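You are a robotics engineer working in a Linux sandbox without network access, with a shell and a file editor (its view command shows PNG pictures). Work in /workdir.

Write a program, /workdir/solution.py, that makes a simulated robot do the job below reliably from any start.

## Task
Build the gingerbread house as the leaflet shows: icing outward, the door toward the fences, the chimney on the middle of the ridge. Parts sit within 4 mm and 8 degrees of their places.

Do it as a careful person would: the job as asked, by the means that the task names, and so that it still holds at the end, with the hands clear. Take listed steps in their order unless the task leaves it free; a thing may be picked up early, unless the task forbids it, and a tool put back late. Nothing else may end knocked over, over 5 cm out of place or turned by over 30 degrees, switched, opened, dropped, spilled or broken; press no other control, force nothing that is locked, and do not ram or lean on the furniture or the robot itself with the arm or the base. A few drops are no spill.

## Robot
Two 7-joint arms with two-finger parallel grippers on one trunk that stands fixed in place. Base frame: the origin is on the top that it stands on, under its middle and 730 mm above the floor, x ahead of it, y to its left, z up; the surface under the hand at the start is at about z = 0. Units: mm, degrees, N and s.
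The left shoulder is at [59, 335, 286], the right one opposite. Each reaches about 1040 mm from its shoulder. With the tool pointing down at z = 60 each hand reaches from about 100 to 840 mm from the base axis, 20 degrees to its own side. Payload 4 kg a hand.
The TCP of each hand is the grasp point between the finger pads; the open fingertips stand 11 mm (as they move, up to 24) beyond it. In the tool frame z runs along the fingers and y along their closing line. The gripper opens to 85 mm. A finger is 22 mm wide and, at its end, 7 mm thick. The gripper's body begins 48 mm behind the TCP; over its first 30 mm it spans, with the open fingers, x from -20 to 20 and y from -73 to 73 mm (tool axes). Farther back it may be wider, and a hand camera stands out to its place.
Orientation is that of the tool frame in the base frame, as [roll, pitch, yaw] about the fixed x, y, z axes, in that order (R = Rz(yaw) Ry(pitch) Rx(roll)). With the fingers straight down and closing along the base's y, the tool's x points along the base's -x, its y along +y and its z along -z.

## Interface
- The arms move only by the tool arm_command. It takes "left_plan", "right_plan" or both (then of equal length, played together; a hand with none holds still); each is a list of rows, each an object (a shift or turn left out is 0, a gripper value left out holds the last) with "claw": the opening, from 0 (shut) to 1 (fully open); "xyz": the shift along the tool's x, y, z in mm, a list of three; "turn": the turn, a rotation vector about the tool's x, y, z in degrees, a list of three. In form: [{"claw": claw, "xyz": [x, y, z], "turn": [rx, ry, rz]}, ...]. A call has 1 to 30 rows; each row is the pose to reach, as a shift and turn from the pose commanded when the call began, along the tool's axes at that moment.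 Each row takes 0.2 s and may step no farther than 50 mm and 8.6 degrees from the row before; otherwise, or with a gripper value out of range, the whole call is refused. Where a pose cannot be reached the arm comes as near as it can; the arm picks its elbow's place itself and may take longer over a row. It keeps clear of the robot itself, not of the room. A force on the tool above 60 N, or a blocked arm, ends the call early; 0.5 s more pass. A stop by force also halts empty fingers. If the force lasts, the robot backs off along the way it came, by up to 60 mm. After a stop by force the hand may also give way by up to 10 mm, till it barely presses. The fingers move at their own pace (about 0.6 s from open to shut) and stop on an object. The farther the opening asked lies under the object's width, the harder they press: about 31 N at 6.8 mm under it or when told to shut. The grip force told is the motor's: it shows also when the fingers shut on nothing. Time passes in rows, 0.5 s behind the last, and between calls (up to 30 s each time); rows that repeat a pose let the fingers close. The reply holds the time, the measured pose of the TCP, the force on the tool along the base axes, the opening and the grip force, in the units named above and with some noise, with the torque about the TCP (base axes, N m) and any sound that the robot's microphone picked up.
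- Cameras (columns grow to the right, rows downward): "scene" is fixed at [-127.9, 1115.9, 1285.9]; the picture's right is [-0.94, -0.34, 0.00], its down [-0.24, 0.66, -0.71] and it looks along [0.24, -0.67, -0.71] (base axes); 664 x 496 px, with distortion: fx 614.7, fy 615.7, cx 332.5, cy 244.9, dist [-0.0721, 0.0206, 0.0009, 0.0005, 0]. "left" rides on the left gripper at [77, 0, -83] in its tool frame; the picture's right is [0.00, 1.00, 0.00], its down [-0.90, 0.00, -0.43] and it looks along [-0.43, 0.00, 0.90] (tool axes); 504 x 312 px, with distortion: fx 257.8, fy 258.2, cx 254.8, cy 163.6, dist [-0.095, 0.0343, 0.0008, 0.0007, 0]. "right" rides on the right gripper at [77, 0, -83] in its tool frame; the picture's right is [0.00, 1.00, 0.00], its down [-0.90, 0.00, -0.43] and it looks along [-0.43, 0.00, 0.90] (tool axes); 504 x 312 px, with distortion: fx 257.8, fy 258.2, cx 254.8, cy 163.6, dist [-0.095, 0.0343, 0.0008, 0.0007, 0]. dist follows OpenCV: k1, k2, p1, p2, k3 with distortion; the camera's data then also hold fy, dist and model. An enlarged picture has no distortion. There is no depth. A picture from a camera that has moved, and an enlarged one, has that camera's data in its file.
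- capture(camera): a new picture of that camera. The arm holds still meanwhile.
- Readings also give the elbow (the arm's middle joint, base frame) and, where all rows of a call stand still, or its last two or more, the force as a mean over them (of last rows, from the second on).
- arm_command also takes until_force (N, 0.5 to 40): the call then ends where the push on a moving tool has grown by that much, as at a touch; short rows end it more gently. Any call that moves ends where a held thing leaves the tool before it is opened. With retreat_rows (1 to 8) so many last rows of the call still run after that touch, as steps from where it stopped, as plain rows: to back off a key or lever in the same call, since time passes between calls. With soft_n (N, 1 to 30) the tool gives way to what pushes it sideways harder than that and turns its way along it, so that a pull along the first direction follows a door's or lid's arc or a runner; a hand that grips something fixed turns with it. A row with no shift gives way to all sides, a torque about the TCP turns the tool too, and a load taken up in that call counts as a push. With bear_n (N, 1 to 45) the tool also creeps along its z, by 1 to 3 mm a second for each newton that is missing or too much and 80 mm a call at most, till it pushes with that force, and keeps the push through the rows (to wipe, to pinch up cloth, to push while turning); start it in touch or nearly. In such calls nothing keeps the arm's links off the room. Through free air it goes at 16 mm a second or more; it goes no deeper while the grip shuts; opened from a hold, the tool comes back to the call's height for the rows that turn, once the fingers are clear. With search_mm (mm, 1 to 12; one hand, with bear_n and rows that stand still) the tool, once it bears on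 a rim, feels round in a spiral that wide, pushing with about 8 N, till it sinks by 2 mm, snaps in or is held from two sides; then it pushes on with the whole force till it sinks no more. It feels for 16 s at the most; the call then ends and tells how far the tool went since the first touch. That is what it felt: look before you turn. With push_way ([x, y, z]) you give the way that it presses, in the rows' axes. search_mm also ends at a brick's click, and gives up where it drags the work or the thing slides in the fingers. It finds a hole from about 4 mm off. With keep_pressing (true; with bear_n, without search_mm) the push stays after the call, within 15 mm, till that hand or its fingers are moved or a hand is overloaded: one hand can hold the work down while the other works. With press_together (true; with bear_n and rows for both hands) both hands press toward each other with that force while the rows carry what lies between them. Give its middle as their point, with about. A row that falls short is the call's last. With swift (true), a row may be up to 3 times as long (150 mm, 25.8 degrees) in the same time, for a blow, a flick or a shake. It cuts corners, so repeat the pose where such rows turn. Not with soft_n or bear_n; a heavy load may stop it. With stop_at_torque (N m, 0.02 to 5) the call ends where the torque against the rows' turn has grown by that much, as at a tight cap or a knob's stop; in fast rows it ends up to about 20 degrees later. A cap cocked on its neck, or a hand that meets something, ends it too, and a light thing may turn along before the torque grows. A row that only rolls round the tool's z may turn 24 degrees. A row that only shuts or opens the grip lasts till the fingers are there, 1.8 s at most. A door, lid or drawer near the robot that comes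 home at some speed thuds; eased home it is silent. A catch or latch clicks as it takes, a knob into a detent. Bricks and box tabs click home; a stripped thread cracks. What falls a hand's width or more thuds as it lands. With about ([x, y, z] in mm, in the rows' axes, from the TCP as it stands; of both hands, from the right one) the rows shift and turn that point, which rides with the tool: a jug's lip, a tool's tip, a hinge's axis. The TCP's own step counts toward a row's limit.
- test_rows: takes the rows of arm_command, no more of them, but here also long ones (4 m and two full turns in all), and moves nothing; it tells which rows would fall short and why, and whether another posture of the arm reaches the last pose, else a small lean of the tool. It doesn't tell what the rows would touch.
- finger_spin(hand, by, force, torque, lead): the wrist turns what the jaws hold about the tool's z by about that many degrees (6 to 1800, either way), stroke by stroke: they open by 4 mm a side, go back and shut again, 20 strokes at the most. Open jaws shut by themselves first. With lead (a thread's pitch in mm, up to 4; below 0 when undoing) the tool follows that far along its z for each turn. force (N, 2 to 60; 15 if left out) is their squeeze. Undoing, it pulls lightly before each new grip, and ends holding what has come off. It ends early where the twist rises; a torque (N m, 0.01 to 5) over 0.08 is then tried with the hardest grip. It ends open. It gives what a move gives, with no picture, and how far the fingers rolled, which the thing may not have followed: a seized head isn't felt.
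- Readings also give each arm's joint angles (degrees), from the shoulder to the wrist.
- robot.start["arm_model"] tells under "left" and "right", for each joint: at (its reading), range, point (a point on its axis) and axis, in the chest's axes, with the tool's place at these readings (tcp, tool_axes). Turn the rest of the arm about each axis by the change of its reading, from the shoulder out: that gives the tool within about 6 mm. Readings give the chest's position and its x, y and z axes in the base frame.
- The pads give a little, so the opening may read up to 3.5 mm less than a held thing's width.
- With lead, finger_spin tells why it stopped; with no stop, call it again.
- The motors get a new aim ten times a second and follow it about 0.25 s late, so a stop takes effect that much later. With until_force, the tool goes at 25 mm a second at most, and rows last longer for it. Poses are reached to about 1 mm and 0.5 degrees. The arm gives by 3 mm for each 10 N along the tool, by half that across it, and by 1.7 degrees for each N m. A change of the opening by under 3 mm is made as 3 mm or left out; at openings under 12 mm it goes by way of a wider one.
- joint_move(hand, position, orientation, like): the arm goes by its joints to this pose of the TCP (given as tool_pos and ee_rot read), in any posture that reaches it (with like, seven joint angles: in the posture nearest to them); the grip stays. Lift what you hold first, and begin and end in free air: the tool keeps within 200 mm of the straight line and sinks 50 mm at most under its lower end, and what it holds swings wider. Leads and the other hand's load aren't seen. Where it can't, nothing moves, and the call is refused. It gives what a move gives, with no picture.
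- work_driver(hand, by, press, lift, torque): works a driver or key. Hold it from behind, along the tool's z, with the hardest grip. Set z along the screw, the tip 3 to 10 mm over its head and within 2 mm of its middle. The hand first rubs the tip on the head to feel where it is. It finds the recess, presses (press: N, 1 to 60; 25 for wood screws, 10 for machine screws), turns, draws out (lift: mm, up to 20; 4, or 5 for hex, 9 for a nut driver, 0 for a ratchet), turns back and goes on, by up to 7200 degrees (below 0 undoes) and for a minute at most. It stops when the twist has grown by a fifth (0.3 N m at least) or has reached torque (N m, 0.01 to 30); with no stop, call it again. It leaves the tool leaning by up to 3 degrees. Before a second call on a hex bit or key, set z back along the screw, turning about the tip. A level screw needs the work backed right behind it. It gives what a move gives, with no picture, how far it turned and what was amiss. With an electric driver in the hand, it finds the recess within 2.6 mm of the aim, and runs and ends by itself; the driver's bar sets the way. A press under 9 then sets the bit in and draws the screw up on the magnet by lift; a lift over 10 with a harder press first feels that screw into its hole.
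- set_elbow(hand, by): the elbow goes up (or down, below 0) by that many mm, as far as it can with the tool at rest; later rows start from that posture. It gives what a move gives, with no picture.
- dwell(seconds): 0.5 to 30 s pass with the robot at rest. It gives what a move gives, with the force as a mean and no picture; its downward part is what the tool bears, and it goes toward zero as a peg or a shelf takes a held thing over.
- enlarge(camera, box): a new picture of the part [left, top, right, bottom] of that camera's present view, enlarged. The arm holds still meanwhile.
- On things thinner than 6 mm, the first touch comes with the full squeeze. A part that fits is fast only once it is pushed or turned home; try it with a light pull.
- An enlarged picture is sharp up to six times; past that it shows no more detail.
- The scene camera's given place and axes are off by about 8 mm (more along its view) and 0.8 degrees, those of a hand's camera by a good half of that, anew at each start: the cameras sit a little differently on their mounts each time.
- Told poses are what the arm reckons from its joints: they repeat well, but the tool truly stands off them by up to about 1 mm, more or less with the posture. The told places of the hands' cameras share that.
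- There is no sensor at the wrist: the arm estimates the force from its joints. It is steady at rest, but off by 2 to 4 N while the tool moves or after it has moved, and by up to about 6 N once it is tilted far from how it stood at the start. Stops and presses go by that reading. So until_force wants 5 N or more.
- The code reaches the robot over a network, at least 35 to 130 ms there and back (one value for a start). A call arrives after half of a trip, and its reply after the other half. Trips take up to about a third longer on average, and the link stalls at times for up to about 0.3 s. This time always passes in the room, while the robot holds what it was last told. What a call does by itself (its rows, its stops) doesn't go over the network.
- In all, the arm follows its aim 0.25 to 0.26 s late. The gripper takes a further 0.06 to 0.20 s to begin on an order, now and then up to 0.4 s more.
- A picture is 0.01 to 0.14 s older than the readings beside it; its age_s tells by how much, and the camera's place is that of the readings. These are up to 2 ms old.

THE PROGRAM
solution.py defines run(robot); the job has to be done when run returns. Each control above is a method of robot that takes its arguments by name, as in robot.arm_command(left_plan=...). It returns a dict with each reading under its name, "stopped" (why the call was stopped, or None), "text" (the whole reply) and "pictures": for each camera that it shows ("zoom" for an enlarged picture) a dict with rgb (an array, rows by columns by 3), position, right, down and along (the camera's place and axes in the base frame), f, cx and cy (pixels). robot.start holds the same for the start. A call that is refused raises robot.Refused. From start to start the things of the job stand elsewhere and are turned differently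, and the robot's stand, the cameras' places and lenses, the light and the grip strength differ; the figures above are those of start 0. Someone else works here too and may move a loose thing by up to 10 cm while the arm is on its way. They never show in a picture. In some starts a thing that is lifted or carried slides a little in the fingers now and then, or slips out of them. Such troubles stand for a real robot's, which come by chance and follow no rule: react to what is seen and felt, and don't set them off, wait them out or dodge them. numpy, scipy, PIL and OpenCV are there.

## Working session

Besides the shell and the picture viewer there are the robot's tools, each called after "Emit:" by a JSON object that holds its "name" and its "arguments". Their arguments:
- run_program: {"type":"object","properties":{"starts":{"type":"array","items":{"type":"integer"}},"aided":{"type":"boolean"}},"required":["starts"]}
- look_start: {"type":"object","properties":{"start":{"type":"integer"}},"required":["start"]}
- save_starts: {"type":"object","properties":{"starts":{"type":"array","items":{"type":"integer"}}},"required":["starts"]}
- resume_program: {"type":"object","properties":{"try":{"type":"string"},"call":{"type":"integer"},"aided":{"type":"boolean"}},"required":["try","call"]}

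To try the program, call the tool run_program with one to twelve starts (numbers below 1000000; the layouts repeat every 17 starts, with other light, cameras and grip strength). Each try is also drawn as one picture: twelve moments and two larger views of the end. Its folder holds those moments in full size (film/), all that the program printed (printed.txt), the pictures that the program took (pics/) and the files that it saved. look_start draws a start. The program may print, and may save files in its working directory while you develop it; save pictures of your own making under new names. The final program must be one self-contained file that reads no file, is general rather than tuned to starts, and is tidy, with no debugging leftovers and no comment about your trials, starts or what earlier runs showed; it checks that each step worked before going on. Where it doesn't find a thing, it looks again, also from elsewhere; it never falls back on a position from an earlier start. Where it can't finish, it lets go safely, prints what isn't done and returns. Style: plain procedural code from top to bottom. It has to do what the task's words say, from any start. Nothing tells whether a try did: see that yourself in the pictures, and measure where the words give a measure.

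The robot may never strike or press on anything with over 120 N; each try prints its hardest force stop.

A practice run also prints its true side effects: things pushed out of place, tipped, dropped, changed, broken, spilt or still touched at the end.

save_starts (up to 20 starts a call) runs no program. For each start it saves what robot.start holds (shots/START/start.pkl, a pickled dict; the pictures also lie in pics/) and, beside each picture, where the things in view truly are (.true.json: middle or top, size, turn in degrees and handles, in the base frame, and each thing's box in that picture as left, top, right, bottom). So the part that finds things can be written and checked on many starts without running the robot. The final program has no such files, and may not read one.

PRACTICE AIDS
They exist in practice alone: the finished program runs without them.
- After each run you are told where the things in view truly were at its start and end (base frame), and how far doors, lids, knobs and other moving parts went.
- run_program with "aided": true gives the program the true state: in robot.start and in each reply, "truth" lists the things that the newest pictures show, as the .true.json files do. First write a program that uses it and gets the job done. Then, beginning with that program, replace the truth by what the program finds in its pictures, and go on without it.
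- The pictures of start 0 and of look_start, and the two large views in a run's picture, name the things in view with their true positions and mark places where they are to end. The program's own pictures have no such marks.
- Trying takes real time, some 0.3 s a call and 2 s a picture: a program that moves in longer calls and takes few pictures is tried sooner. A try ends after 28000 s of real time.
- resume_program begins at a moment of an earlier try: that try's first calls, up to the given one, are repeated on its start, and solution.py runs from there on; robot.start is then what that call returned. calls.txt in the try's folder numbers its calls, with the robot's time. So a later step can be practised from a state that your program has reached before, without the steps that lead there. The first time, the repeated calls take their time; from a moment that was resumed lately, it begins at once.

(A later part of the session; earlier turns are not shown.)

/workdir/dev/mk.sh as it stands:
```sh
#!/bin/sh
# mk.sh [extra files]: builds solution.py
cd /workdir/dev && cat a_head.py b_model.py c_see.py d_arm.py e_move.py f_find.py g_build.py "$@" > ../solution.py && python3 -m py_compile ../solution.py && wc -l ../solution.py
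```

```bash
cd /workdir && dev/mk.sh && md5sum solution.py dev/final_v4.py; for f in runs/054*/log.txt; do echo $f; grep -E "PROVOKE|HITCH|#|END|CRASH|False" $f | sed -E 's/ +/ /g' | cut -c1-140 | head -24; done
```

```text
1843 ../solution.py
d0bcbfbdfe184b6aa6898750e9167fe5  solution.py
d0bcbfbdfe184b6aa6898750e9167fe5  dev/final_v4.py
runs/054_start3036/log.txt
 334 PROVOKE right wall [ 411.8 -290.7 84.7]
 348 HITCH it cannot be made out in the fingers
 351 HITCH it cannot be made out in the fingers
 358 #190 joint_move ['stopped (right hand): the held thing left the tool; the commanded pose is now the measured one']
 359 HITCH the arm was stopped on its way
 365 HITCH it cannot be made out in the fingers
 442 #239 arm_command ['heard: thud']
 448 HITCH it slipped out of the fingers
 466 HITCH there is no room to take it
 472 HITCH there is no room to take it
 478 HITCH there is no room to take it
 478 HITCH giving up at the right wall
 481 END ['right wall', 'left roof', 'right roof', 'chimney', 'left fir', 'right fir', 'lamp', 'left fence', 'right fence'] real 537
runs/054_start3042/log.txt
 322 PROVOKE right wall [ 411.3 -240.3 85.6]
 336 HITCH it slipped out of the fingers
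 598 HITCH it found no way there; nothing moved
 913 PROVOKE right fence [ 356.5 -189.9 68.6]
 922 HITCH it slipped out of the fingers
1019 END [] real 1117
runs/054_start4009/log.txt
 327 PROVOKE right wall [ 363.1 -239.2 87.7]
 341 HITCH it slipped out of the fingers
 706 PROVOKE right fir [ 306.7 -298.9 91.8]
 718 HITCH it slipped out of the fingers
1027 sits lamp False [0.4 0.3] v[232, 233, 234, 235] n5 sure 0.34 moved [ 0.2 0.5 -0.3 0.4 -0.1 0. ] true [229, 60, 58] yaw 90 tilt 0 err [-
1064 sits lamp False [0.4 0.3] v[238, 239, 240, 241] n5 sure 0.33 moved [ 0.3 0.9 -0.1 0.9 -0.3 0. ] true [229, 60, 58] yaw 90 tilt 0 err [-
1102 sits lamp False [0.2 0.5] v[244, 245, 246, 247] n5 sure 0.33 moved [ 0.4 0.5 -0.1 0.5 -0.3 0. ] true [229, 60, 58] yaw 90 tilt 0 err [-
1108 END ['lamp'] real 1196
```

```bash
cd /workdir && md5sum solution.py dev/final_v4.py && wc -l solution.py && ls runs | tail -8 && grep -n "def " solution.py | wc -l
```

```text
d0bcbfbdfe184b6aa6898750e9167fe5  solution.py
d0bcbfbdfe184b6aa6898750e9167fe5  dev/final_v4.py
1843 solution.py
053_start4024
053_start4025
053_start4026
053_start4027
053_start4028
054_start3036
054_start3042
054_start4009
163
```

```bash
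cd /workdir && cat dev/g_build.py
```

```text
# ---------------------------------------------------------------- grips and ways

def grips(point, yaws, leans, depth, width, cost=0., top=np.eye(4)):
    """Grips from a piece's top whose fingertips end `depth` beyond a point; at yaw 0 they close along its y."""
    return [dict(pose=shift(*point) @ top @ turn(z=yaw) @ turn(y=180 + lean) @ shift(z=depth - fingertip(width)),
                 width=width, cost=cost + abs(lean) / 20) for yaw in yaws for lean in leans]


def face_grips(z, depth, asides=(0,)):
    """Grips on the faces of a standing plate, so far to the side of its middle."""
    return [g for y in asides for g in grips((0, y, z), FACES, (*SLIGHT, 8, -8), depth, PLATE, abs(y) / 8)]


def edge_grips(y, z, yaw, width):
    """Grips on the edges of a plate that lies on either face."""
    return [g for side, mirror, lean, short in product((1, -1), (1, -1) if y else [1], (0, 15, -15), (0, 1.5))
            for g in grips((-2 * side, y * mirror, z), (yaw * mirror * side, yaw * mirror * side + 180), [lean],
                           -abs(lean) / 7 - short, width, 3 + 3.5 * short, turn(y=90 * side))]


def chimney_grips(z, leans, depth, cost):
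    """Grips on either pair of the chimney's sides; the upper ones meet its cap, which is wider."""
    cap = 2.5 * (z > 20)
    return (grips((0, 0, z), FACES, leans, depth, 26 + cap, cost)
            + grips((0, 0, z), ENDS, leans, depth, 32 + cap, cost + .5))


PLATE = 7  # the thickness of gables, walls, firs and fences
FACES, ENDS, ROUND = (90, 270), (0, 180), range(0, 360, 30)
SLIGHT, ABOVE, ASIDE = (0, 15, -15, 30, -30), (0, 20, -20, 45, -45), (60, -60, 75, -75, 90, -90)
BELOW = (*range(90, 160, 10), 180, *range(-150, -80, 10))
GABLE = face_grips(103, 19)
GRIPS = {
    'door gable': GABLE,
    'window gable': GABLE,
    'wall': face_grips(52, 19, (0, 14, -14)) + edge_grips(25, 36.5, 90, 73),
    'roof': grips((0, 0, 16), ROUND, [0], 6.5, 21) + grips((0, 0, 17), ROUND, [20, -20], 3.5, 21, 4),
    'chimney': (chimney_grips(31, ABOVE, 10, 0) + chimney_grips(39, ABOVE, 6, 2) + chimney_grips(35, ASIDE, 4, 0)
                + chimney_grips(35, ASIDE, -3, 2) + chimney_grips(14, BELOW, 3, 0) + chimney_grips(14, BELOW, -5, 2)
                + [g for x, (depth, cost) in product((90, -90), ((-2, 2), (-5, 4)))
                   for g in grips((0, 0, 23.5), ENDS, np.arange(-45, 46, 7.5), depth, 47, cost, turn(x=x))]),
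    'fir': face_grips(60, 19) + edge_grips(0, 4, 0, 18),
    'lamp': grips((0, 0, 67.3), ROUND, (0, -20, -45), 12, 17) + grips((0, 0, 30), ROUND, (90, -90), 3.5, 9.5),
    'fence': face_grips(32, 11, (0, 7, -7, 12, -12, 20, -20)) + edge_grips(22, 20, 90, 40) + edge_grips(0, 14, 0, 70),
}

# The last poses on the way into place, as shifts and turns from it. A wall goes down between the gables at a slant.
SLOT = [(0, 0, 18, 0, 0, 0), (0, 0, 0, 0, 0, 0)]
WAYS = {'wall': [(0, 0, 20, 0, 0, 25), *SLOT], 'roof': [(-2.5, 0, 4, 0, 0, 0), (-.5, 0, .4, 0, 0, 0)],
        'chimney': [(0, 0, 7, 0, 0, 0), (0, 0, .5, 0, 0, 0)]}
# For plates, candy and ever wider blocks: the width up to which a row holds, the least and the most force that will
# do, and the mm under the width to ask in turn.
SQUEEZES = [(10, 2, 15, (.8, 1, 1, 1.2, 1.4, 1.7, 2.2, 3)), (22, 5, 15, (3, 3.5, 4, 5, 6)), (30, 4, 24, (3.9, 7.4)),
            (38, 4, 24, (4.4, 8.3)), (55, 4, 24, (5.4, 10)), (85, 4, 24, (7, 12))]
SQUASH = .005  # the share of its width by which a piece gives for each newton of the grip
ATTEMPTS = 8
NUDGES = [(0, 0), (1, 0), (-1, 0), (0, 1.1), (0, -1.1), (1.8, .8), (-1.8, -.8)]


def way_in(piece):
    return [goal_of(piece) @ step_of(d) for d in WAYS.get(piece['kind'], SLOT)]


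def taking(hand, piece, grip):
    """The room for taking a piece with a grip, and the tool's poses before, at and after that."""
    at, solids, wide = piece['T'] @ grip['pose'], standing(piece), hand_balls(min(grip['width'] + 16, 85))
    before = stand_off(hand, at, -at[:3, 2], wide, standing()) if room_along(hand, [at], wide, solids) > 0 else None
    if before is None:
        return -99., None
    ways = [piece['T'][:3, 2]] if upright(piece['kind'], piece['T']) else [UP] + [-at[:3, 2]] * (at[2, 2] < -.7).item()
    room, best = room_along(hand, [before, at], wide, solids), (-99., None)
    for way in ways:
        after = stand_off(hand, at, way, loaded(grip['width'], piece['kind'], inv(grip['pose'])), solids)
        lifting = -99. if after is None else min(room, room_along(hand, [at, after], hand_balls(grip['width']), solids))
        if lifting > best[0] + 1:
            best = lifting, [before, at, after]
    return best


def setting(hand, piece, way, in_hand, width):
    """The room for setting a held piece down along a way, and the tool's poses over it, on it and after it."""
    kind, solids, wide = piece['kind'], standing(piece), hand_balls(min(width + 12, 85))
    poses = [T @ inv(in_hand) for T in way]
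    hover = stand_off(hand, poses[0], UP, loaded(width, kind, in_hand), solids)
    away = stand_off(hand, poses[-1], -poses[-1][:3, 2], wide, solids + solids_of(kind, way[-1]))
    if hover is None or away is None:
        return -99., None
    room = min(room_along(hand, [hover, *poses], hand_balls(width), solids),
               room_along(hand, [poses[-1], away], wide, solids))
    return room, [hover, *poses, away]


def roomiest(options, room_of):
    """Of options that begin with a cost, the one whose room is worth most (8 mm are enough) less its cost."""
    best, score = None, -np.inf
    for option in sorted(options, key=lambda o: o[0]):
        if 8 - option[0] <= score:
            break
        room = room_of(*option[1:])
        worth = np.interp(room, [.5, 4, 8], [-8, 4, 8]) - option[0]
        if room > .5 and worth > score:
            best, score = option[1:], worth
    return best


def best_way_round(hand, piece, way, in_hand, width):
    """Of the like ways round in which a held piece may be set down, the best as a pose in the hand; or None."""
    now, options = np.array(S['reading'][hand + '_joint angles']), []
    for same in MODELS[piece['kind']]['same']:
        q = joints_for(hand, way[-1] @ inv(in_hand @ same))
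        options += [(np.abs(q - now).max() / 150, in_hand @ same)] if q is not None else []
    best = roomiest(options, lambda held: setting(hand, piece, way, held, width)[0])
    return best and best[0]


def swept(T, opening, back):
    """Balls for the room that a gripper needs to draw back from a pose."""
    return np.vstack([moved_balls(T @ shift(z=-d), hand_balls(min(opening, 85))) for d in np.arange(0, back + 1, 6)])


def offers(hand, kind, giving, taking_over):
    """Poses of a piece, the low ones first, in which two grips on it lean down alike, each from its own side."""
    a, b = giving[:3, 2], taking_over[:3, 2]
    level = Rotation.align_vectors([-UP, [0, -SIDE[hand], 0]], unit(np.array([a + b - .05 * giving[:3, 0], a - b])))[0]
    level = turn(*level.as_rotvec(degrees=True)) @ shift(*-MODELS[kind]['mid'])
    for height in np.linspace(40, 260, 1500):
        spot = put(S['base'], [*S['dice'].uniform([-90, -240], [60, 240]), height])
        yield shift(*spot) @ turn(*S['dice'].normal(0, [15, 25, 30])) @ level


def meeting(hand, piece, in_hand, width):
    """A grip with which the other hand can take a held piece over and set it down, and where that can be; or None."""
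    other, kind, solids, options = OTHER[hand], piece['kind'], standing(piece), []
    holding, leaving = swept(inv(in_hand), width, 0), swept(inv(in_hand), width + 12, 48)
    for grip in GRIPS[kind]:
        gap = min(ball_gap(holding, swept(grip['pose'], grip['width'] + 12, 48)).min(),
                  ball_gap(leaving, swept(grip['pose'], grip['width'], 0)).min())
        options += [(grip['cost'] - min(gap, 12) / 2, grip)] if gap > 3 else []
    load, bare = loaded(width, kind, in_hand), hand_balls(85)
    for _, grip in sorted(options, key=lambda o: o[0]):
        if best_way_round(other, piece, way_in(piece), inv(grip['pose']), grip['width']) is None:
            continue
        for T in offers(hand, kind, inv(in_hand), grip['pose']):
            giver, taker = T @ inv(in_hand), T @ grip['pose']
            q, r = forward(hand, giver), forward(other, taker)
            if (q is not None and r is not None and gaps(hand, [q], load, solids)[0] > 25
                    and ball_gap(arm_at(hand, q, bare[-8:]), arm_at(other, r, bare[-8:])).min() > 25
                    and room_along(other, [taker, taker @ shift(z=-60)], bare, solids) > 25
                    and room_along(hand, [giver, giver @ shift(z=-60)], load, solids) > 25):
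                return grip, T
    return None


def choose_grip(piece):
    """The hand and grip that take a piece to its place, or else to where the other hand can take it over; or None."""
    firsts, options = [], []
    for hand, grip in product(SIDE, GRIPS[piece['kind']]):
        q = joints_for(hand, piece['T'] @ grip['pose'])
        if q is None:
            continue
        cost = grip['cost'] + (hand != nearer_hand(piece['T'][:3, 3]))
        firsts.append((cost + max(q[1], 30) / 20 + abs(q[6]) / 150, hand, grip))
        for same in MODELS[piece['kind']]['same']:
            r = joints_for(hand, goal_of(piece) @ same @ grip['pose'])
            if r is not None:
                effort = cost + np.abs(q - r).max() / 150 + max(q[1], r[1], 30) / 20
                options.append((effort, hand, grip, inv(same @ grip['pose'])))

    def direct(hand, grip, in_hand):
        room = taking(hand, piece, grip)[0]
        return room if room < .5 else min(room, setting(hand, piece, way_in(piece), in_hand, grip['width'])[0])

    def handed_over(hand, grip):
        room = taking(hand, piece, grip)[0]
        return room if room > .5 and meeting(hand, piece, inv(grip['pose']), grip['width']) else -99.

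    best = roomiest(options, direct) or roomiest(firsts, handed_over)
    return best and best[:2]


# ---------------------------------------------------------------- handling

def squeeze(hand, piece, grip):
    """Grips a piece evenly, a plate lightly and a block firmly, short of what dents it. Tells whether that worked."""
    width = grip['width'] * np.linalg.norm((piece['dent'] @ grip['pose'])[:3, 1])
    least, most, unders = next(row[1:] for row in SQUEEZES if width < row[0])
    for _ in range(3):
        aside = apart(tool(hand), piece['T'] @ grip['pose'])[1]
        if abs(aside) > .4:
            glide(hand, S['aim'][hand] @ shift(y=aside))
    for under in unders:
        jaws(hand, width - under)
        if least < S['reading'][hand + '_grasp_force'] < most:
            return S['reading'][hand + '_opening'] < width + 3
        jaws(hand, width + 8)
    return False


def hold(hand, piece, width):
    """Notes how a piece sits in the fingers, and whether their opening shows that it has been pressed thinner."""
    in_hand, opening = inv(tool(hand)) @ piece['T'], S['reading'][hand + '_opening']
    piece.update({'in hand': in_hand, 'width': width, 'opening': opening})
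    thickness = (opening + .3) / width + SQUASH * S['reading'][hand + '_grasp_force']
    if .6 < thickness < .96 and piece['kind'] != 'lamp':
        piece['dent'] = inv(in_hand) @ np.diag([1, thickness, 1, 1]) @ in_hand
    S['held'][hand] = piece


def holder():
    """The hand that holds a piece, or None."""
    return next(iter(S['held']), None)


def let_go(hand, width):
    S['held'].pop(hand, None)
    jaws(hand, width + 4)
    jaws(hand, width + 12)


def still_there(hand, piece, views):
    """Sees from where the hand is that a loose piece has not been moved, and refines its pose."""
    kind, T, solids = piece['kind'], piece['T'] @ piece['dent'], standing(piece)
    view = close_up(hand, kind, T)
    seen, share, count = fit(kind, T, [view], solids, (2, 2, 2, 2, 2, 2), (4, 2.5, 1.5))
    gone = agreement(kind, T, [view], solids, share) < .25 or np.linalg.norm(middle(kind, seen) - middle(kind, T)) > 5
    if gone and count > 15 and not upright(kind, T):
        return False
    views.append(view)
    piece['T'] = fit(kind, T, views, solids, (3, 3, 3, 3, 3, 3), (2.5, 1.5, 1.5))[0] @ inv(piece['dent'])
    return True


def close_in(hand, at):
    """Moves the open fingers onto the line of a grip and then along it. Tells whether they got there."""
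    glide(hand, at @ shift(z=apart(at, S['aim'][hand])[2]))
    return glide(hand, at, 4, True) or np.linalg.norm(apart(at, tool(hand))[:3]) < 2.5


def pick(piece, views):
    """Takes a piece that some views show and lifts it clear."""
    choice = choose_grip(piece)
    if not choice:
        raise Hitch('there is no room to take it')
    hand, grip = choice
    before, at, after = taking(hand, piece, grip)[1]
    jaws(hand, grip['width'] + 16)
    claim(hand, [before, at, after], riding_on(hand))
    travel(hand, before)
    if not still_there(hand, piece, views):
        raise Hitch('it has been moved')
    if not (close_in(hand, piece['T'] @ grip['pose']) and still_there(hand, piece, views)
            and squeeze(hand, piece, grip)):
        jaws(hand, grip['width'] + 16)
        glide(hand, before)
        raise Hitch('the fingers missed it')
    hold(hand, piece, grip['width'])
    piece['taken from'] = piece['T']
    glide(hand, shift(*after[:3, 3] - at[:3, 3]) @ S['aim'][hand], 6)


def watch(piece):
    """Views of a piece from both hands, tied to the base."""
    return [anchored(close_up(hand, piece['kind'], piece['T']), standing()) for hand in SIDE]


def measure_held(hand, piece):
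    """Measures how a piece sits in the fingers; it may have slid or swung in them, and it is squashed a little."""
    T, squash = tool(hand), np.diag([1, 1 - SQUASH * S['reading'][hand + '_grasp_force'], 1, 1])
    pads, roll = T @ shift(z=12), 6 if piece['kind'] == 'lamp' else 1.5
    in_pads = shift(z=-12) @ squash @ piece['in hand']
    if piece['width'] == PLATE:  # it lies flat between the pads
        normal = in_pads[:3, 0]
        in_pads, roll = turn(*np.degrees(np.cross(normal, [0, np.sign(normal[1]), 0]))) @ in_pads, .2
    slips = [(slide, swing) for swing in (0, 9, -9, 20, -20, 35, -35) for slide in (0, 8, 16)]
    starts = [shift(z=-slide) @ pads @ turn(y=swing) @ in_pads for slide, swing in slips]
    seen, sure = best_fit(piece, starts, watch(piece), (4, 1, 5, roll, 8, roll), pads)
    if sure < .35:
        raise Hitch('it cannot be made out in the fingers')
    piece['in hand'] = step_of(apart(T @ squash, seen))
    piece['T'] = T @ piece['in hand']


def present(hand, piece, poses, watched):
    """Carries a piece to the first of some poses of the tool, brings the other camera up, and measures the piece."""
    claim(hand, poses, riding_on(hand))
    travel(hand, poses[0])
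    spread(OTHER[hand])
    hiding = np.vstack([STAND, arm_at(hand, joints_for(hand, watched), hand_balls(piece['width']))])
    own_eye = eye_of(hand, watched)[:3, 3]
    look_at(OTHER[hand], piece['kind'], watched @ piece['in hand'], standing(piece), [own_eye], hiding)
    measure_held(hand, piece)


def hand_over(hand, piece):
    """Passes a piece to the other hand, which can set it down."""
    other, found = OTHER[hand], meeting(hand, piece, piece['in hand'], piece['width'])
    if not found:
        raise Hitch('there is no way to set it down')
    grip, offered = found[0], found[1] @ inv(piece['in hand'])
    present(hand, piece, [offered], offered)
    S['claimed'][hand] = []
    before = piece['T'] @ grip['pose'] @ shift(z=-60)
    jaws(other, grip['width'] + 12)
    travel(other, before)
    measure_held(hand, piece)
    if not (close_in(other, piece['T'] @ grip['pose']) and squeeze(other, piece, grip)):
        jaws(other, grip['width'] + 12)
        glide(other, before)
        raise Hitch('the other hand missed it')
    width = piece['width']
    hold(other, piece, grip['width'])
    try:
        let_go(hand, width)
    finally:
        jaws(hand, width + 12)
        glide(hand, S['aim'][hand] @ shift(z=-60), 6)
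    measure_held(other, piece)


def line_up(hand, piece, target, slack):
    """Brings a held piece to a pose by sight, if it can to within slack (mm across, mm along, degrees)."""
    for _ in range(3):
        T = target @ inv(piece['in hand'])
        if np.linalg.norm(apart(target, piece['T'])[3:]) < .5:
            T = shift(*tool(hand)[:3, 3] - S['aim'][hand][:3, 3] + target[:3, 3] - piece['T'][:3, 3]) @ S['aim'][hand]
        free = glide(hand, T, 4, True)
        measure_held(hand, piece)
        d = apart(target, piece['T'])
        excess = np.array([np.linalg.norm(d[:2]), abs(d[2]), np.linalg.norm(d[3:])]) - slack
        if excess.max() < 0 or not free:
            break
    return excess.max() < 1.5


def sink(hand, piece, above, goal):
    """Lowers a piece that is lined up above its goal, into a slot in two goes. Tells whether it got down."""
    out = unit(above[:3, 3] - goal[:3, 3])

    def height():
        return (piece['T'][:3, 3] - goal[:3, 3]) @ out

    for level, most in ((9.5, 11.5), (0, 5)) if height() > 14 else [(0, 2.5)]:
        glide(hand, along_way(S['aim'][hand], out, level - height()), 2, True)
        measure_held(hand, piece)
        if height() > most:
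            return False
    return True


def set_down(hand, piece, way, way_back):
    """Takes a held piece along a way by sight, a little to the side if need be, and notes the poses that lead back."""
    for T in way[:-2]:
        if not line_up(hand, piece, T, (1.5, 3, 2)):
            raise Hitch('it cannot be lined up')
        way_back.append(S['aim'][hand])
    for nudge in NUDGES:
        if not line_up(hand, piece, way[-2] @ shift(*nudge), (.7, 1.2, .9)):
            break
        way_back.append(S['aim'][hand])
        if sink(hand, piece, *way[-2:]):
            return
        glide(hand, way_back.pop(), 4)
        measure_held(hand, piece)
    raise Hitch('it does not go in')


def place(hand, piece, way):
    """Carries a piece over the start of a way and sets it down along that, while the other hand's camera watches."""
    in_hand = best_way_round(hand, piece, way, piece['in hand'], piece['width'])
    if in_hand is None:
        raise Hitch('there is no room to set it down')
    piece['in hand'], piece['T'] = in_hand, tool(hand) @ in_hand
    poses = setting(hand, piece, way, in_hand, piece['width'])[1]
    present(hand, piece, poses, poses[-3])
    room, poses = setting(hand, piece, way, piece['in hand'], piece['width'])
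    if room < -1:
        raise Hitch('it has turned too far in the fingers')
    way_back = [poses[0]]
    glide(hand, poses[0])
    try:
        set_down(hand, piece, way, way_back)
    except Hitch:
        for T in way_back[::-1] if hand in S['held'] else []:
            glide(hand, T, 4)
        raise
    let_go(hand, piece['width'])
    glide(hand, S['aim'][hand] @ shift(z=apart(*poses[-2:])[2]), 6)


def put_back(hand, piece):
    place(hand, piece, [shift(z=height) @ piece['taken from'] for height in (18, .5)])


def lay_down(hand, piece):
    """Lets go of a piece where it was taken from, or else on what lies under it."""
    try:
        put_back(hand, piece)
    except Hitch:
        start, drop = S['aim'][hand], 0
        while room_along(hand, [shift(z=-drop - 2) @ start], riding_on(hand), standing(piece)) > 0:
            drop += 2
        glide(hand, shift(z=-drop) @ start, 6, True)
        let_go(hand, piece['width'])
        glide(hand, S['aim'][hand] @ shift(z=-50), 6)


def off_place(piece):
    """How far a piece is from its place, in mm and degrees."""
    kind, goal = piece['kind'], goal_of(piece)
    turned = min(np.linalg.norm(apart(goal @ same, piece['T'])[3:]) for same in MODELS[kind]['same'])
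    return (np.linalg.norm(middle(kind, goal) - middle(kind, piece['T'])),
            angle(goal[:3, 2], piece['T'][:3, 2]) if kind == 'lamp' else turned)


def sits_right(piece, views, spare):
    """Measures a piece that has been set down, which may have tipped since, and judges it with mm to spare."""
    starts = [piece['T'] @ turn(x, y) for x, y in ((0, 0), (0, 10), (0, -10), (10, 0), (-10, 0))]
    piece['T'], sure = best_fit(piece, starts, views, (3, 3, 3, 8, 8, 4))
    distance, turned = off_place(piece)
    return sure > .35 and distance < 4 - spare and turned < 8 - 2 * spare


# ---------------------------------------------------------------- the job

def make_pieces():
    """The pieces in the leaflet's order, with their places on the base."""
    sides = (('left', 1), ('right', -1))
    rows = [('door gable', 'door gable', shift(-15.1, 0, -14)),
            ('window gable', 'window gable', shift(85, 0, -14) @ turn(z=180))]
    rows += [(name + ' wall', 'wall', shift(35, 56.5 * s, -14) @ turn(z=-90 * s)) for name, s in sides]
    rows += [(name + ' roof', 'roof', shift(35, 35.6 * s, 84) @ turn(x=-40 * s) @ turn(z=90 * s)) for name, s in sides]
    rows += [('chimney', 'chimney', shift(35, 0, 112.5))]
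    rows += [(name + ' fir', 'fir', shift(-50, 98 * s, -14)) for name, s in sides]
    rows += [('lamp', 'lamp', shift(-53, 40, -14))]
    rows += [(name + ' fence', 'fence', shift(-87, 55 * s, -14)) for name, s in sides]
    return [{'name': name, 'kind': kind, 'goal': goal, 'T': None, 'last seen': goal, 'rack': [], 'dent': np.eye(4),
             'done': False} for name, kind, goal in rows]


def begin(robot):
    S.clear()
    S.update(robot=robot, reading=robot.start, pieces=make_pieces(), held={}, dice=np.random.default_rng(1))
    S['aim'] = {hand: tool(hand) for hand in SIDE}
    S['jaws'] = {hand: 85 for hand in SIDE}
    S['claimed'] = {hand: [] for hand in SIDE}
    S['mount'] = {hand: np.zeros(6) for hand in SIDE}
    S['balance'] = {hand: np.ones(3, np.float32) for hand in SIDE}
    S['strays'] = {hand: [] for hand in SIDE}
    S['eye'] = {hand: inv(tool(hand)) @ view_of(hand, robot.start['pictures'][hand])['told'] for hand in SIDE}


def get_bearings():
    """Finds the base, calibrates both hand cameras on it, and finds the pieces."""
    S['base'] = find_base()
    S['unseen'] = True
    S['bases'], views = {}, []
    for hand in ('right', 'left'):
        park(OTHER[hand])
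        S['bases'][hand] = calibrate_camera(hand)
        views += survey(hand)
    S['base'] = between(*S['bases'].values(), .5)
    take_stock(views)
    S['unseen'] = False


def near_place(piece):
    return piece['T'] is not None and not holder() and off_place(piece)[0] < 10


def try_piece(piece, spare):
    """Brings a piece to its place, unless a closer look shows it there already. Tells whether it sits right."""
    if not holder():
        views = locate(piece)
        if near_place(piece) and sits_right(piece, [anchored(view, standing()) for view in views], spare):
            return True
        pick(piece, views)
    if best_way_round(holder(), piece, way_in(piece), piece['in hand'], piece['width']) is None:
        hand_over(holder(), piece)
    place(holder(), piece, way_in(piece))
    return sits_right(piece, watch(piece), spare)


def fit_in(piece):
    """Tries a piece until it sits right, every other time with a fresh grip."""
    for attempt in range(ATTEMPTS):
        try:
            if holder() and attempt % 2 == 0:
                put_back(holder(), piece)
            piece['done'] = try_piece(piece, 1.7 if attempt < 2 else 1)
        except Hitch as hitch:
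            print('%s: %s' % (piece['name'], hitch))
        S['claimed'] = {hand: [] for hand in SIDE}
        if piece['done']:
            return
    if not near_place(piece):
        raise Hitch('giving up at the ' + piece['name'])


def inspect():
    """Looks at the house from all round; pieces that no longer sit right count as not done."""
    views, centre = [], put(S['base'], [0, 0, 50])
    for hand in SIDE:
        park(OTHER[hand])
        spread(hand)
        for around, rise in ((-35, 45), (-115, 35)):
            look_along(hand, centre, around * SIDE[hand], rise, 340)
            views.append(anchored(snap(hand, centre, 125), standing()))
    for piece in S['pieces']:
        piece['done'] = piece['done'] and sits_right(piece, views, .7)


def run(robot):
    """Builds the four walls and inspects them, then builds the rest and inspects it all, mending what is amiss."""
    begin(robot)
    try:
        get_bearings()
        for stage in (S['pieces'][:4], S['pieces']):
            for _ in range(3):
                for piece in stage:
                    if not piece['done']:
                        fit_in(piece)
                inspect()
                if all(piece['done'] for piece in stage):
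                    break
    except Hitch as hitch:
        print(hitch)
    try:
        for hand, piece in list(S['held'].items()):
            lay_down(hand, piece)
        for hand in SIDE if 'base' in S else []:
            park(hand)
    except Hitch as hitch:
        print(hitch)
    undone = [p['name'] for p in S['pieces'] if not p['done']]
    print('Not done: ' + ', '.join(undone) if undone else 'The house is built.')
```

```bash
cd /workdir && cat dev/z_slip.py; echo ------; cat dev/z_slip2.py; echo ------; wc -l runs/054_start3036/log.txt; cat runs/054_start3036/printed.txt | tail -20; grep -n "provok\|SLIP\|slip" runs/054_start3036/log.txt | head
```

```text
# ---- development: provoked slips while a piece is set down
_D = {'done': set(), 'rng': None}
def _lose(hand, piece, where):
    _log('  PROVOKE', where, piece['name'], apart(goal_of(piece), piece['T']))
    del S['held'][hand]; jaws(hand, piece['width'] + 3); S['robot'].dwell(seconds=1)
    S['aim'] = {h: tool(h) for h in SIDE}
    spread(hand)
    piece['last seen'], piece['T'] = piece['T'], None
    raise Hitch('dropped on purpose')
@_wrap('sink')
def _(old, hand, piece, above, goal):
    if _D['rng'] is None: _D['rng'] = np.random.default_rng(int(abs(S['mount']['left'][0]) * 1e6))
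    if piece['name'] not in _D['done']:
        _D['done'].add(piece['name'])
        if _D['rng'].random() < .75:
            h = np.linalg.norm(above[:3, 3] - goal[:3, 3])
            glide(hand, along_way(S['aim'][hand], unit(above[:3, 3] - goal[:3, 3]), -h * _D['rng'].uniform(.25 * (h > 10), .7)), 2, True)
            _lose(hand, piece, 'sink')
    return old(hand, piece, above, goal)
------

# ---- development: the fingers open and shut again unknown to the program, just as a piece is lifted clear
_D = {'done': set(), 'rng': None}
@_wrap('pick')
def _(old, piece, views):
    if _D['rng'] is None: _D['rng'] = np.random.default_rng(int(abs(S['mount']['left'][0]) * 1e6))
    old(piece, views)
    if piece['name'] not in _D['done'] and 'gable' not in piece['name']:
        _D['done'].add(piece['name']); hand = holder()
        if _D['rng'].random() < .4:
            _log('  PROVOKE', piece['name'], middle(piece['kind'], piece['T']))
            for opening in (piece['width'] + 6, S['jaws'][hand]):
                S['robot'].arm_command(**{hand + '_plan': [{'claw': opening / 85}] * 3})
------
108 runs/054_start3036/log.txt
right wall: it cannot be made out in the fingers
right wall: it cannot be made out in the fingers
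right wall: the arm was stopped on its way
right wall: it cannot be made out in the fingers
right wall: it slipped out of the fingers
right wall: there is no room to take it
right wall: there is no room to take it
right wall: there is no room to take it
giving up at the right wall
Not done: right wall, left roof, right roof, chimney, left fir, right fir, lamp, left fence, right fence
99: 448   HITCH it slipped out of the fingers
```

```bash
cd /workdir && cat dev/z_log.py | head -120
```

```text
# ================================================================ development logging
import pickle as _pk, time as _tm, traceback as _tb
np.set_printoptions(precision=1, suppress=True, linewidth=200)
_L = {'f': None, 'truth': [], 'views': [], 'n': 0}
_NAME = {'wall': 'gingerbread wall', 'fir': 'gingerbread fir', 'fence': 'gingerbread fence', 'roof': 'gingerbread roof',
         'chimney': 'gingerbread chimney', 'lamp': 'candy lamp', 'base': 'slotted base'}
def _log(*a):
    if _L['f'] is None: _L['f'] = open('log.txt', 'w'); _L['t0'] = _tm.time(); _L['d'] = open('dump.pkl', 'wb')
    print('%4.0f' % S['reading']['t'], *a, file=_L['f'], flush=True)
def _dump(tag, **k):
    if _L['f'] is None: _log('')
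    _pk.dump(dict(tag=tag, t=S['reading']['t'], **k), _L['d']); _L['d'].flush()
def _state():
    return {k: v for k, v in S.items() if k not in ('robot', 'reading')}
def _true(kind, T):
    c = [t for t in _L['truth'] if t['name'] == _NAME.get(kind, kind)]
    if not c or T is None: return ''
    t = min(c, key=lambda t: np.linalg.norm(middle(kind, T) - t['centre']))
    return 'true %s yaw %.0f tilt %.0f err %s' % ([int(x) for x in t['centre']], t['yaw'], t['tilt'], middle(kind, T) - t['centre'])
def _pose(kind, T):
    return '%s %s' % (middle(kind, T), Rotation.from_matrix(T[:3, :3]).as_euler('xyz', degrees=True))
class _Robot:
    def __init__(s, r): s.r, s.start, s.Refused = r, r.start, r.Refused
    def __getattr__(s, name):
        def call(**k):
            try: out = getattr(s.r, name)(**k)
            except s.r.Refused as e:
                _log('REFUSED', name, str(e)[:200]); raise
            _L['n'] += 1
            if out.get('truth'): _L['truth'] = out['truth']
            extra = [l for l in out.get('text', '').split('\n') if l.startswith(('heard', 'hardest', 'stopped'))]
            extra = [l for l in extra if not l.startswith('hardest') or l != _L.get('hard')]
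            for l in extra:
                if l.startswith('hardest'): _L['hard'] = l
            if extra: _log('  #%d' % _L['n'], name, [l[:110] for l in extra])
            return out
        return call
def _wrap(name):
    def deco(f):
        old = globals()[name]
        globals()[name] = lambda *a, **k: f(old, *a, **k)
    return deco
@_wrap('make_view')
def _(old, picture, hand, balls):
    v = old(picture, hand, balls); v['id'] = len(_L['views']); _L['views'].append(0)
    _dump('view', id=v['id'], hand=hand, balls=balls.astype(np.float32), pic={**picture, 'rgb': cv2.imencode('.png', picture['rgb'])[1]}, truth=_L['truth'])
    return v
@_wrap('best_fit')
def _(old, piece, starts, views, slack, about=None):
    used = []; kind = piece['kind']
    T, sure = old(piece, (used.append(s) or s for s in starts), views, slack, about); starts = used
    _dump('fit', name=piece['name'], kind=kind, starts=starts, views=[(v['id'], v['camera']) for v in views], slack=slack, about=about, T=T, sure=sure, state=_state())
    _L['fit'] = 'v%s n%d sure %.2f moved %s' % ([v['id'] for v in views], len(starts), sure, apart(starts[0], T))
    return T, sure
@_wrap('calibrate')
def _(old, hand, views, base):
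    b, share = old(hand, views, base); _log('calibrate', hand, '%.2f' % share, S['mount'][hand], apart(np.eye(4), b), _true('base', b)); return b, share
@_wrap('take_stock')
def _(old, views):
    _dump('stock', views=[(v['id'], v['camera']) for v in views], state=_state())
    old(views)
    for p in S['pieces']: _log('stock', p['name'], p['T'] is not None and _pose(p['kind'], p['T']))
@_wrap('likely')
def _(old, kind, rests, views, region):
    _dump('likely', kind=kind, views=[(v['id'], v['camera']) for v in views], state=_state())
    out = old(kind, rests, views, region); _log('  likely', kind, ['%.2f %s' % (r, middle(kind, T).round().astype(int)) for r, T in out[:4]]); return out
@_wrap('confirm')
def _(old, piece, T):
    out = old(piece, T); _log('  confirm', bool(out), _L.get('fit'), _true(piece['kind'], piece['T'] if out else T)); return out
@_wrap('choose_grip')
def _(old, piece):
    r = old(piece)
    if r: Z = piece['T'] @ r[1]['pose']; _log('  grip', r[0], 'w', r[1]['width'], 'lean %.0f yaw %.0f' % (angle(r[1]['pose'][:3, 2], -UP), np.degrees(np.arctan2(Z[1, 0], Z[0, 0]))))
    return r
@_wrap('still_there')
def _(old, hand, piece, views):
    T = piece['T']; out = old(hand, piece, views); _log('  still', out, 'v%d' % (len(_L['views']) - 1), apart(T, piece['T']), _true(piece['kind'], piece['T'])); return out
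@_wrap('squeeze')
def _(old, hand, piece, grip):
    _L['sq'] = []; a = apart(tool(hand), piece['T'] @ grip['pose'])[1]; out = old(hand, piece, grip)
    _log('  squeeze', out, grip['width'], 'aside %.1f>%.1f' % (a, apart(tool(hand), piece['T'] @ grip['pose'])[1]), *_L['sq'][::2]); return out
@_wrap('jaws')
def _(old, hand, opening):
    old(hand, opening); _L.setdefault('sq', []).append('%.1f:%.1f/%.1f' % (opening, S['reading'][hand + '_opening'], S['reading'][hand + '_grasp_force']))
@_wrap('measure_held')
def _(old, hand, piece):
    try: old(hand, piece)
    finally: _log('    held', _L.get('fit'), '| goal', apart(goal_of(piece) @ min(MODELS[piece['kind']]['same'], key=lambda s: np.linalg.norm(apart(goal_of(piece) @ s, piece['T'])[3:])), piece['T']), _true(piece['kind'], piece['T']))
@_wrap('line_up')
def _(old, hand, piece, target, slack):
    out = old(hand, piece, target, slack); _log('  lined', out, apart(target, piece['T'])); return out
@_wrap('sink')
def _(old, hand, piece, above, goal):
    out = old(hand, piece, above, goal); _log('  sink', piece['name'], out, apart(goal, piece['T']), S['reading'][hand + '_grasp_force']); return out
@_wrap('hand_over')
def _(old, hand, piece):
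    _log('  HANDOVER', piece['name'], 'call', _L['n']); return old(hand, piece)
@_wrap('inspect')
def _(old):
    _log('== inspect call', _L['n']); _dump('piece', name='inspect', call=_L['n'], state=_state()); return old()
@_wrap('sits_right')
def _(old, piece, views, spare):
    out = old(piece, views, spare); _log('  sits', piece['name'], out, np.array(off_place(piece)), _L.get('fit'), _true(piece['kind'], piece['T'])); return out
@_wrap('fit_in')
def _(old, piece):
    _log('==', piece['name'], 'call', _L['n'], 'real %.0f' % (_tm.time() - _L['t0'])); _dump('piece', name=piece['name'], call=_L['n'], state=_state()); return old(piece)
_init = Hitch.__init__
def _hitch(self, *a): _log('  HITCH', *a); _init(self, *a)
Hitch.__init__ = _hitch
@_wrap('run')
def _(old, robot):
    try: old(_Robot(robot))
    except Exception:
        _log('CRASH', _tb.format_exc()); raise
    _log('END', [p['name'] for p in S['pieces'] if not p['done']], 'real %.0f' % (_tm.time() - _L['t0']))
@_wrap('let_go')
def _(old, hand, width):
    f = lambda: ' '.join('%.1f/%.1f' % (S['reading'][h + '_opening'], S['reading'][h + '_grasp_force']) for h in SIDE)
```

```bash
cd /workdir && sed -n 55,108p runs/054_start3036/log.txt | cut -c1-220
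```

```text
 250   grip left w 7 lean 0 yaw 90
 259   still True v58 [-0.   0.2 -0.2  0.   0.3  0.1] true [412, 230, 49] yaw -90 tilt 0 err [ 0.2  0.1 -0.1]
 264   still True v59 [ 0.1  0.1 -0.   0.1 -0.2  0.1] true [412, 230, 49] yaw -90 tilt 0 err [ 0.3  0.1 -0.1]
 266   squeeze True 7 aside -0.0>-0.0 6.2:6.8/3.7
 277     held v[60, 61] n1 sure 0.92 moved [-0.6  0.3 -0.3  0.1  0.  -0. ] | goal [ -1.1  -0.  127.8   0.    0.3  24.8] true [367, 27, 184] yaw -155 tilt 0 err [0.3 0.4 0.3]
 285     held v[62, 63] n1 sure 0.92 moved [ 0.  -0.1  0.1  0.2  0.  -0. ] | goal [-0.   0.2 19.7  0.2  0.4 24.8] true [367, 26, 76] yaw -155 tilt 0 err [0.5 0.3 0.2]
 285   lined True [ 0.1  0.2 -0.3  0.3  0.3 -0.2]
 287     held v[64, 65] n1 sure 0.94 moved [ 0.2 -0.8 -0.1 -0.1  0.  -0. ] | goal [ 0.1 -0.3 17.5 -0.1  0.  -0. ] true [367, 26, 74] yaw 180 tilt 0 err [0.  0.5 0.1]
 287   lined True [ 0.1 -0.3 -0.5 -0.1  0.  -0. ]
 289     held v[66, 67] n1 sure 0.96 moved [ 0.5  0.4 -0.1  0.2  0.  -0. ] | goal [ 0.8 -0.2  9.4  0.1  0.  -0. ] true [367, 26, 66] yaw 180 tilt 0 err [ 0.1 -0.2 -0. ]
 291     held v[68, 69] n1 sure 0.96 moved [-0.   0.  -0.4  0.1  0.  -0. ] | goal [ 0.8  0.   0.1  0.2 -0.  -0. ] true [367, 26, 57] yaw 180 tilt 1 err [ 0.2 -0.2 -0.4]
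 291   sink left wall True [ 0.8  0.   0.1  0.2 -0.  -0. ] 3.6
 294   let go left 6.8/3.6 85.2/0.2 > 19.6/0.1 85.2/0.0
 297   sits left wall True [0.4 0.7] v[70, 71] n1 sure 0.97 moved [-1.4 -0.1 -0.4 -0.1  0.6 -0.1] true [367, 26, 57] yaw 180 tilt 0 err [ 0.2  0.8 -0.8]
 297 == right wall call 159 real 327
 313   confirm True v[72, 73] n1 sure 0.86 moved [-0.6 -1.5  1.5 -0.1 -0.4 -0.1] true [412, -290, 49] yaw -90 tilt 0 err [ 0.4  0.  -0.3]
 313   grip right w 7 lean 0 yaw -90
 324   still True v74 [ 0.   0.   0.   0.  -0.1  0.1] true [412, -290, 49] yaw -90 tilt 0 err [ 0.4  0.  -0.3]
 328   still True v75 [ 0. -0. -0. -0. -0. -0.] true [412, -290, 49] yaw -90 tilt 0 err [ 0.4  0.  -0.3]
 332   squeeze True 7 aside -0.3>-0.4 6.2:6.8/0.4 6.0:6.8/2.5
 334   PROVOKE right wall [ 411.8 -290.7   84.7]
 348   HITCH it cannot be made out in the fingers
 348     held v[76, 77] n21 sure 0.21 moved [-0.3  0.7 -0.  -0.1 -0.   0. ] | goal [ -0.1  -0.3 128.   -0.2   0.1  24.9] true [396, -86, 152] yaw 9 tilt 44 err [-28.7  -0.5  32.5]
 351   HITCH it cannot be made out in the fingers
 351     held v[78, 79] n21 sure 0.22 moved [-0.2  1.8  0.9  1.2 -0.   0. ] | goal [ -0.1  -0.3 128.   -0.2   0.1  24.9] true [396, -86, 152] yaw 9 tilt 44 err [-28.7  -0.5  32.5]
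 358   #190 joint_move ['stopped (right hand): the held thing left the tool; the commanded pose is now the measured one']
 359   HITCH the arm was stopped on its way
 365   HITCH it cannot be made out in the fingers
 365     held v[80, 81] n21 sure 0.34 moved [  0.2 -19.2   4.  -23.1  -0.    0. ] | goal [  0.1   0.2 128.2  -0.1  -0.   24.8] true [391, -78, 152] yaw 26 tilt 29 err [-24.1  -8.3  32.7]
 381     held v[82, 83] n21 sure 0.43 moved [ -0.3  -9.5 -16.9  -3.   -0.    0. ] | goal [-213.2  -45.6   17.2   -2.8    1.7  -90. ] true [412, -300, 61] yaw -90 tilt 3 err [-0.1  2.1 12.7]
 386     held v[84, 85] n2 sure 0.75 moved [ -0.5   1.7 -11.3   0.7  -0.    0.1] | goal [-202.   -45.    -1.4   -0.1   -1.2  -90. ] true [412, -291, 54] yaw -90 tilt 1 err [-0.8  2.1  1.1]
 388     held v[86, 87] n1 sure 0.75 moved [-0.1 -0.3 -0.5  0.4 -0.1  0. ] | goal [-203.5  -46.     9.5   -0.3   -0.9  -90.1] true [413, -292, 65] yaw -90 tilt 1 err [-0.7  1.7  1. ]
 388   lined True [ 0.1 -0.  -0.7  0.4 -0.2  0. ]
 390     held v[88, 89] n1 sure 0.73 moved [ 0.1  1.6  0.6  0.6 -0.   0.1] | goal [-202.1  -45.4    3.     0.4   -1.3  -90.1] true [412, -292, 58] yaw -90 tilt 1 err [-0.2  2.7  1.5]
 392     held v[90, 91] n1 sure 0.79 moved [ 0.  -1.1 -0.  -0.7 -0.   0. ] | goal [-202.8  -46.    -6.4   -0.3   -0.8  -90. ] true [413, -291, 49] yaw -90 tilt 0 err [-0.6  1.5  1.1]
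 392   sink right wall True [ 0.1  0.7  0.9  0.4 -0.1  0.1] 1.8
 395   let go right 85.2/0.0 6.0/1.8 > 85.2/0.1 18.8/0.0
 414   confirm True v[92, 93] n1 sure 0.82 moved [-1.2 -1.3  2.4 -0.6 -0.2 -0.6] true [413, -291, 49] yaw -90 tilt 0 err [ 1.   0.3 -0.8]
 414   grip right w 7 lean 0 yaw -90
 421   still True v94 [ 0.3 -0.1 -0.  -0.1 -0.5  0.1] true [413, -291, 49] yaw -90 tilt 0 err [ 1.   0.3 -0.9]
 426   still True v95 [ 0.2  0.1 -0.1  0.1 -0.3 -0. ] true [413, -291, 49] yaw -90 tilt 0 err [ 1.1  0.3 -0.9]
 430   squeeze True 7 aside -0.0>-0.4 6.2:6.8/1.7 6.0:6.4/2.3
 441     held v[96, 97] n1 sure 0.91 moved [-0.3 -0.1 -1.  -0.2 -0.   0. ] | goal [ -0.8  -0.6 126.7  -0.4   0.5  25.1] true [367, -87, 183] yaw 25 tilt 1 err [0.4 0.1 0.3]
 442   #239 arm_command ['heard: thud']
 448   HITCH it slipped out of the fingers
 458   likely wall ['7.20 [ 358 -107   37]', '6.23 [429 -32  49]', '0.57 [473 -13  40]', '0.26 [ 217 -136   48]']
 466   confirm True v[102, 103] n1 sure 0.99 moved [ 0.   0.1 -0.4  0.   0.4  0.1] true [357, -107, 37] yaw 40 tilt 90 err [ 0.6 -0.2 -0.7]
 466   HITCH there is no room to take it
 472   confirm True v[104, 105] n1 sure 0.99 moved [-0.2 -0.  -0.   0.   0.3 -0.6] true [357, -107, 37] yaw 40 tilt 90 err [ 0.8 -0.1 -0.5]
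 472   HITCH there is no room to take it
 478   confirm True v[106, 107] n1 sure 0.99 moved [ 0.6 -0.1  0.9  0.1 -0.7 -0.1] true [357, -107, 37] yaw 40 tilt 90 err [ 0.5 -0.3 -0.7]
 478   HITCH there is no room to take it
 478   HITCH giving up at the right wall
 481 END ['right wall', 'left roof', 'right roof', 'chimney', 'left fir', 'right fir', 'lamp', 'left fence', 'right fence'] real 537
```

```bash
cd /workdir && cat dev/show.py; ls runs/054_start3036 | head; grep -n "def best_fit" -A22 solution.py
```

```text
exec(open('/workdir/dev/t.py').read())
show(sys.argv[1],[int(a) for a in sys.argv[2:]],size=380)
calls.txt
dump.pkl
film
film.png
log.txt
pics
printed.txt
solution.py
1101:def best_fit(piece, starts, views, slack, about=None):
1102-    """Fits a piece from one start after another until a fit is good. Gives the best pose and how sure it is."""
1103-    kind, solids, best = piece['kind'], standing(piece), (None, -1.)
1104-    for T in starts:
1105-        T, share, count = fit(kind, T @ piece['dent'], views, solids, slack, about=about)
1106-        sure = agreement(kind, T, views, solids, share) * soft(count, 5, 25) * soft(sunk(kind, T), 6, 2.5)
1107-        if sure > best[1] + .1:
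1108-            best = T @ inv(piece['dent']), sure
1109-        if best[1] > .65:
1110-            break
1111-    return best
1112-
1113-
1114-# ---------------------------------------------------------------- finding
1115-
1116-def find_base():
1117-    """Finds the base in the first pictures, or else from higher up and farther out."""
1118-    views = [view_of(hand, S['robot'].start['pictures'][hand]) for hand in SIDE]
1119-    rests = resting('base', np.eye(4), BOARD, range(0, 360, 4))
1120-    for move in (shift(-90, 0, 80), shift(-50, 0, 80), shift(x=180), None):
1121-        for _, T in sweep('base', rests, views, [], (150, 600, -225, 225), 4):
1122-            fits = [fit('base', T, [v], [], (15, 15, 10, 1, 1, 5), (14, 8, 5, 3, 2, 1.5)) for v in views]
1123-            T, share, count = max(fits, key=lambda f: f[1] * min(f[2], 200))
```

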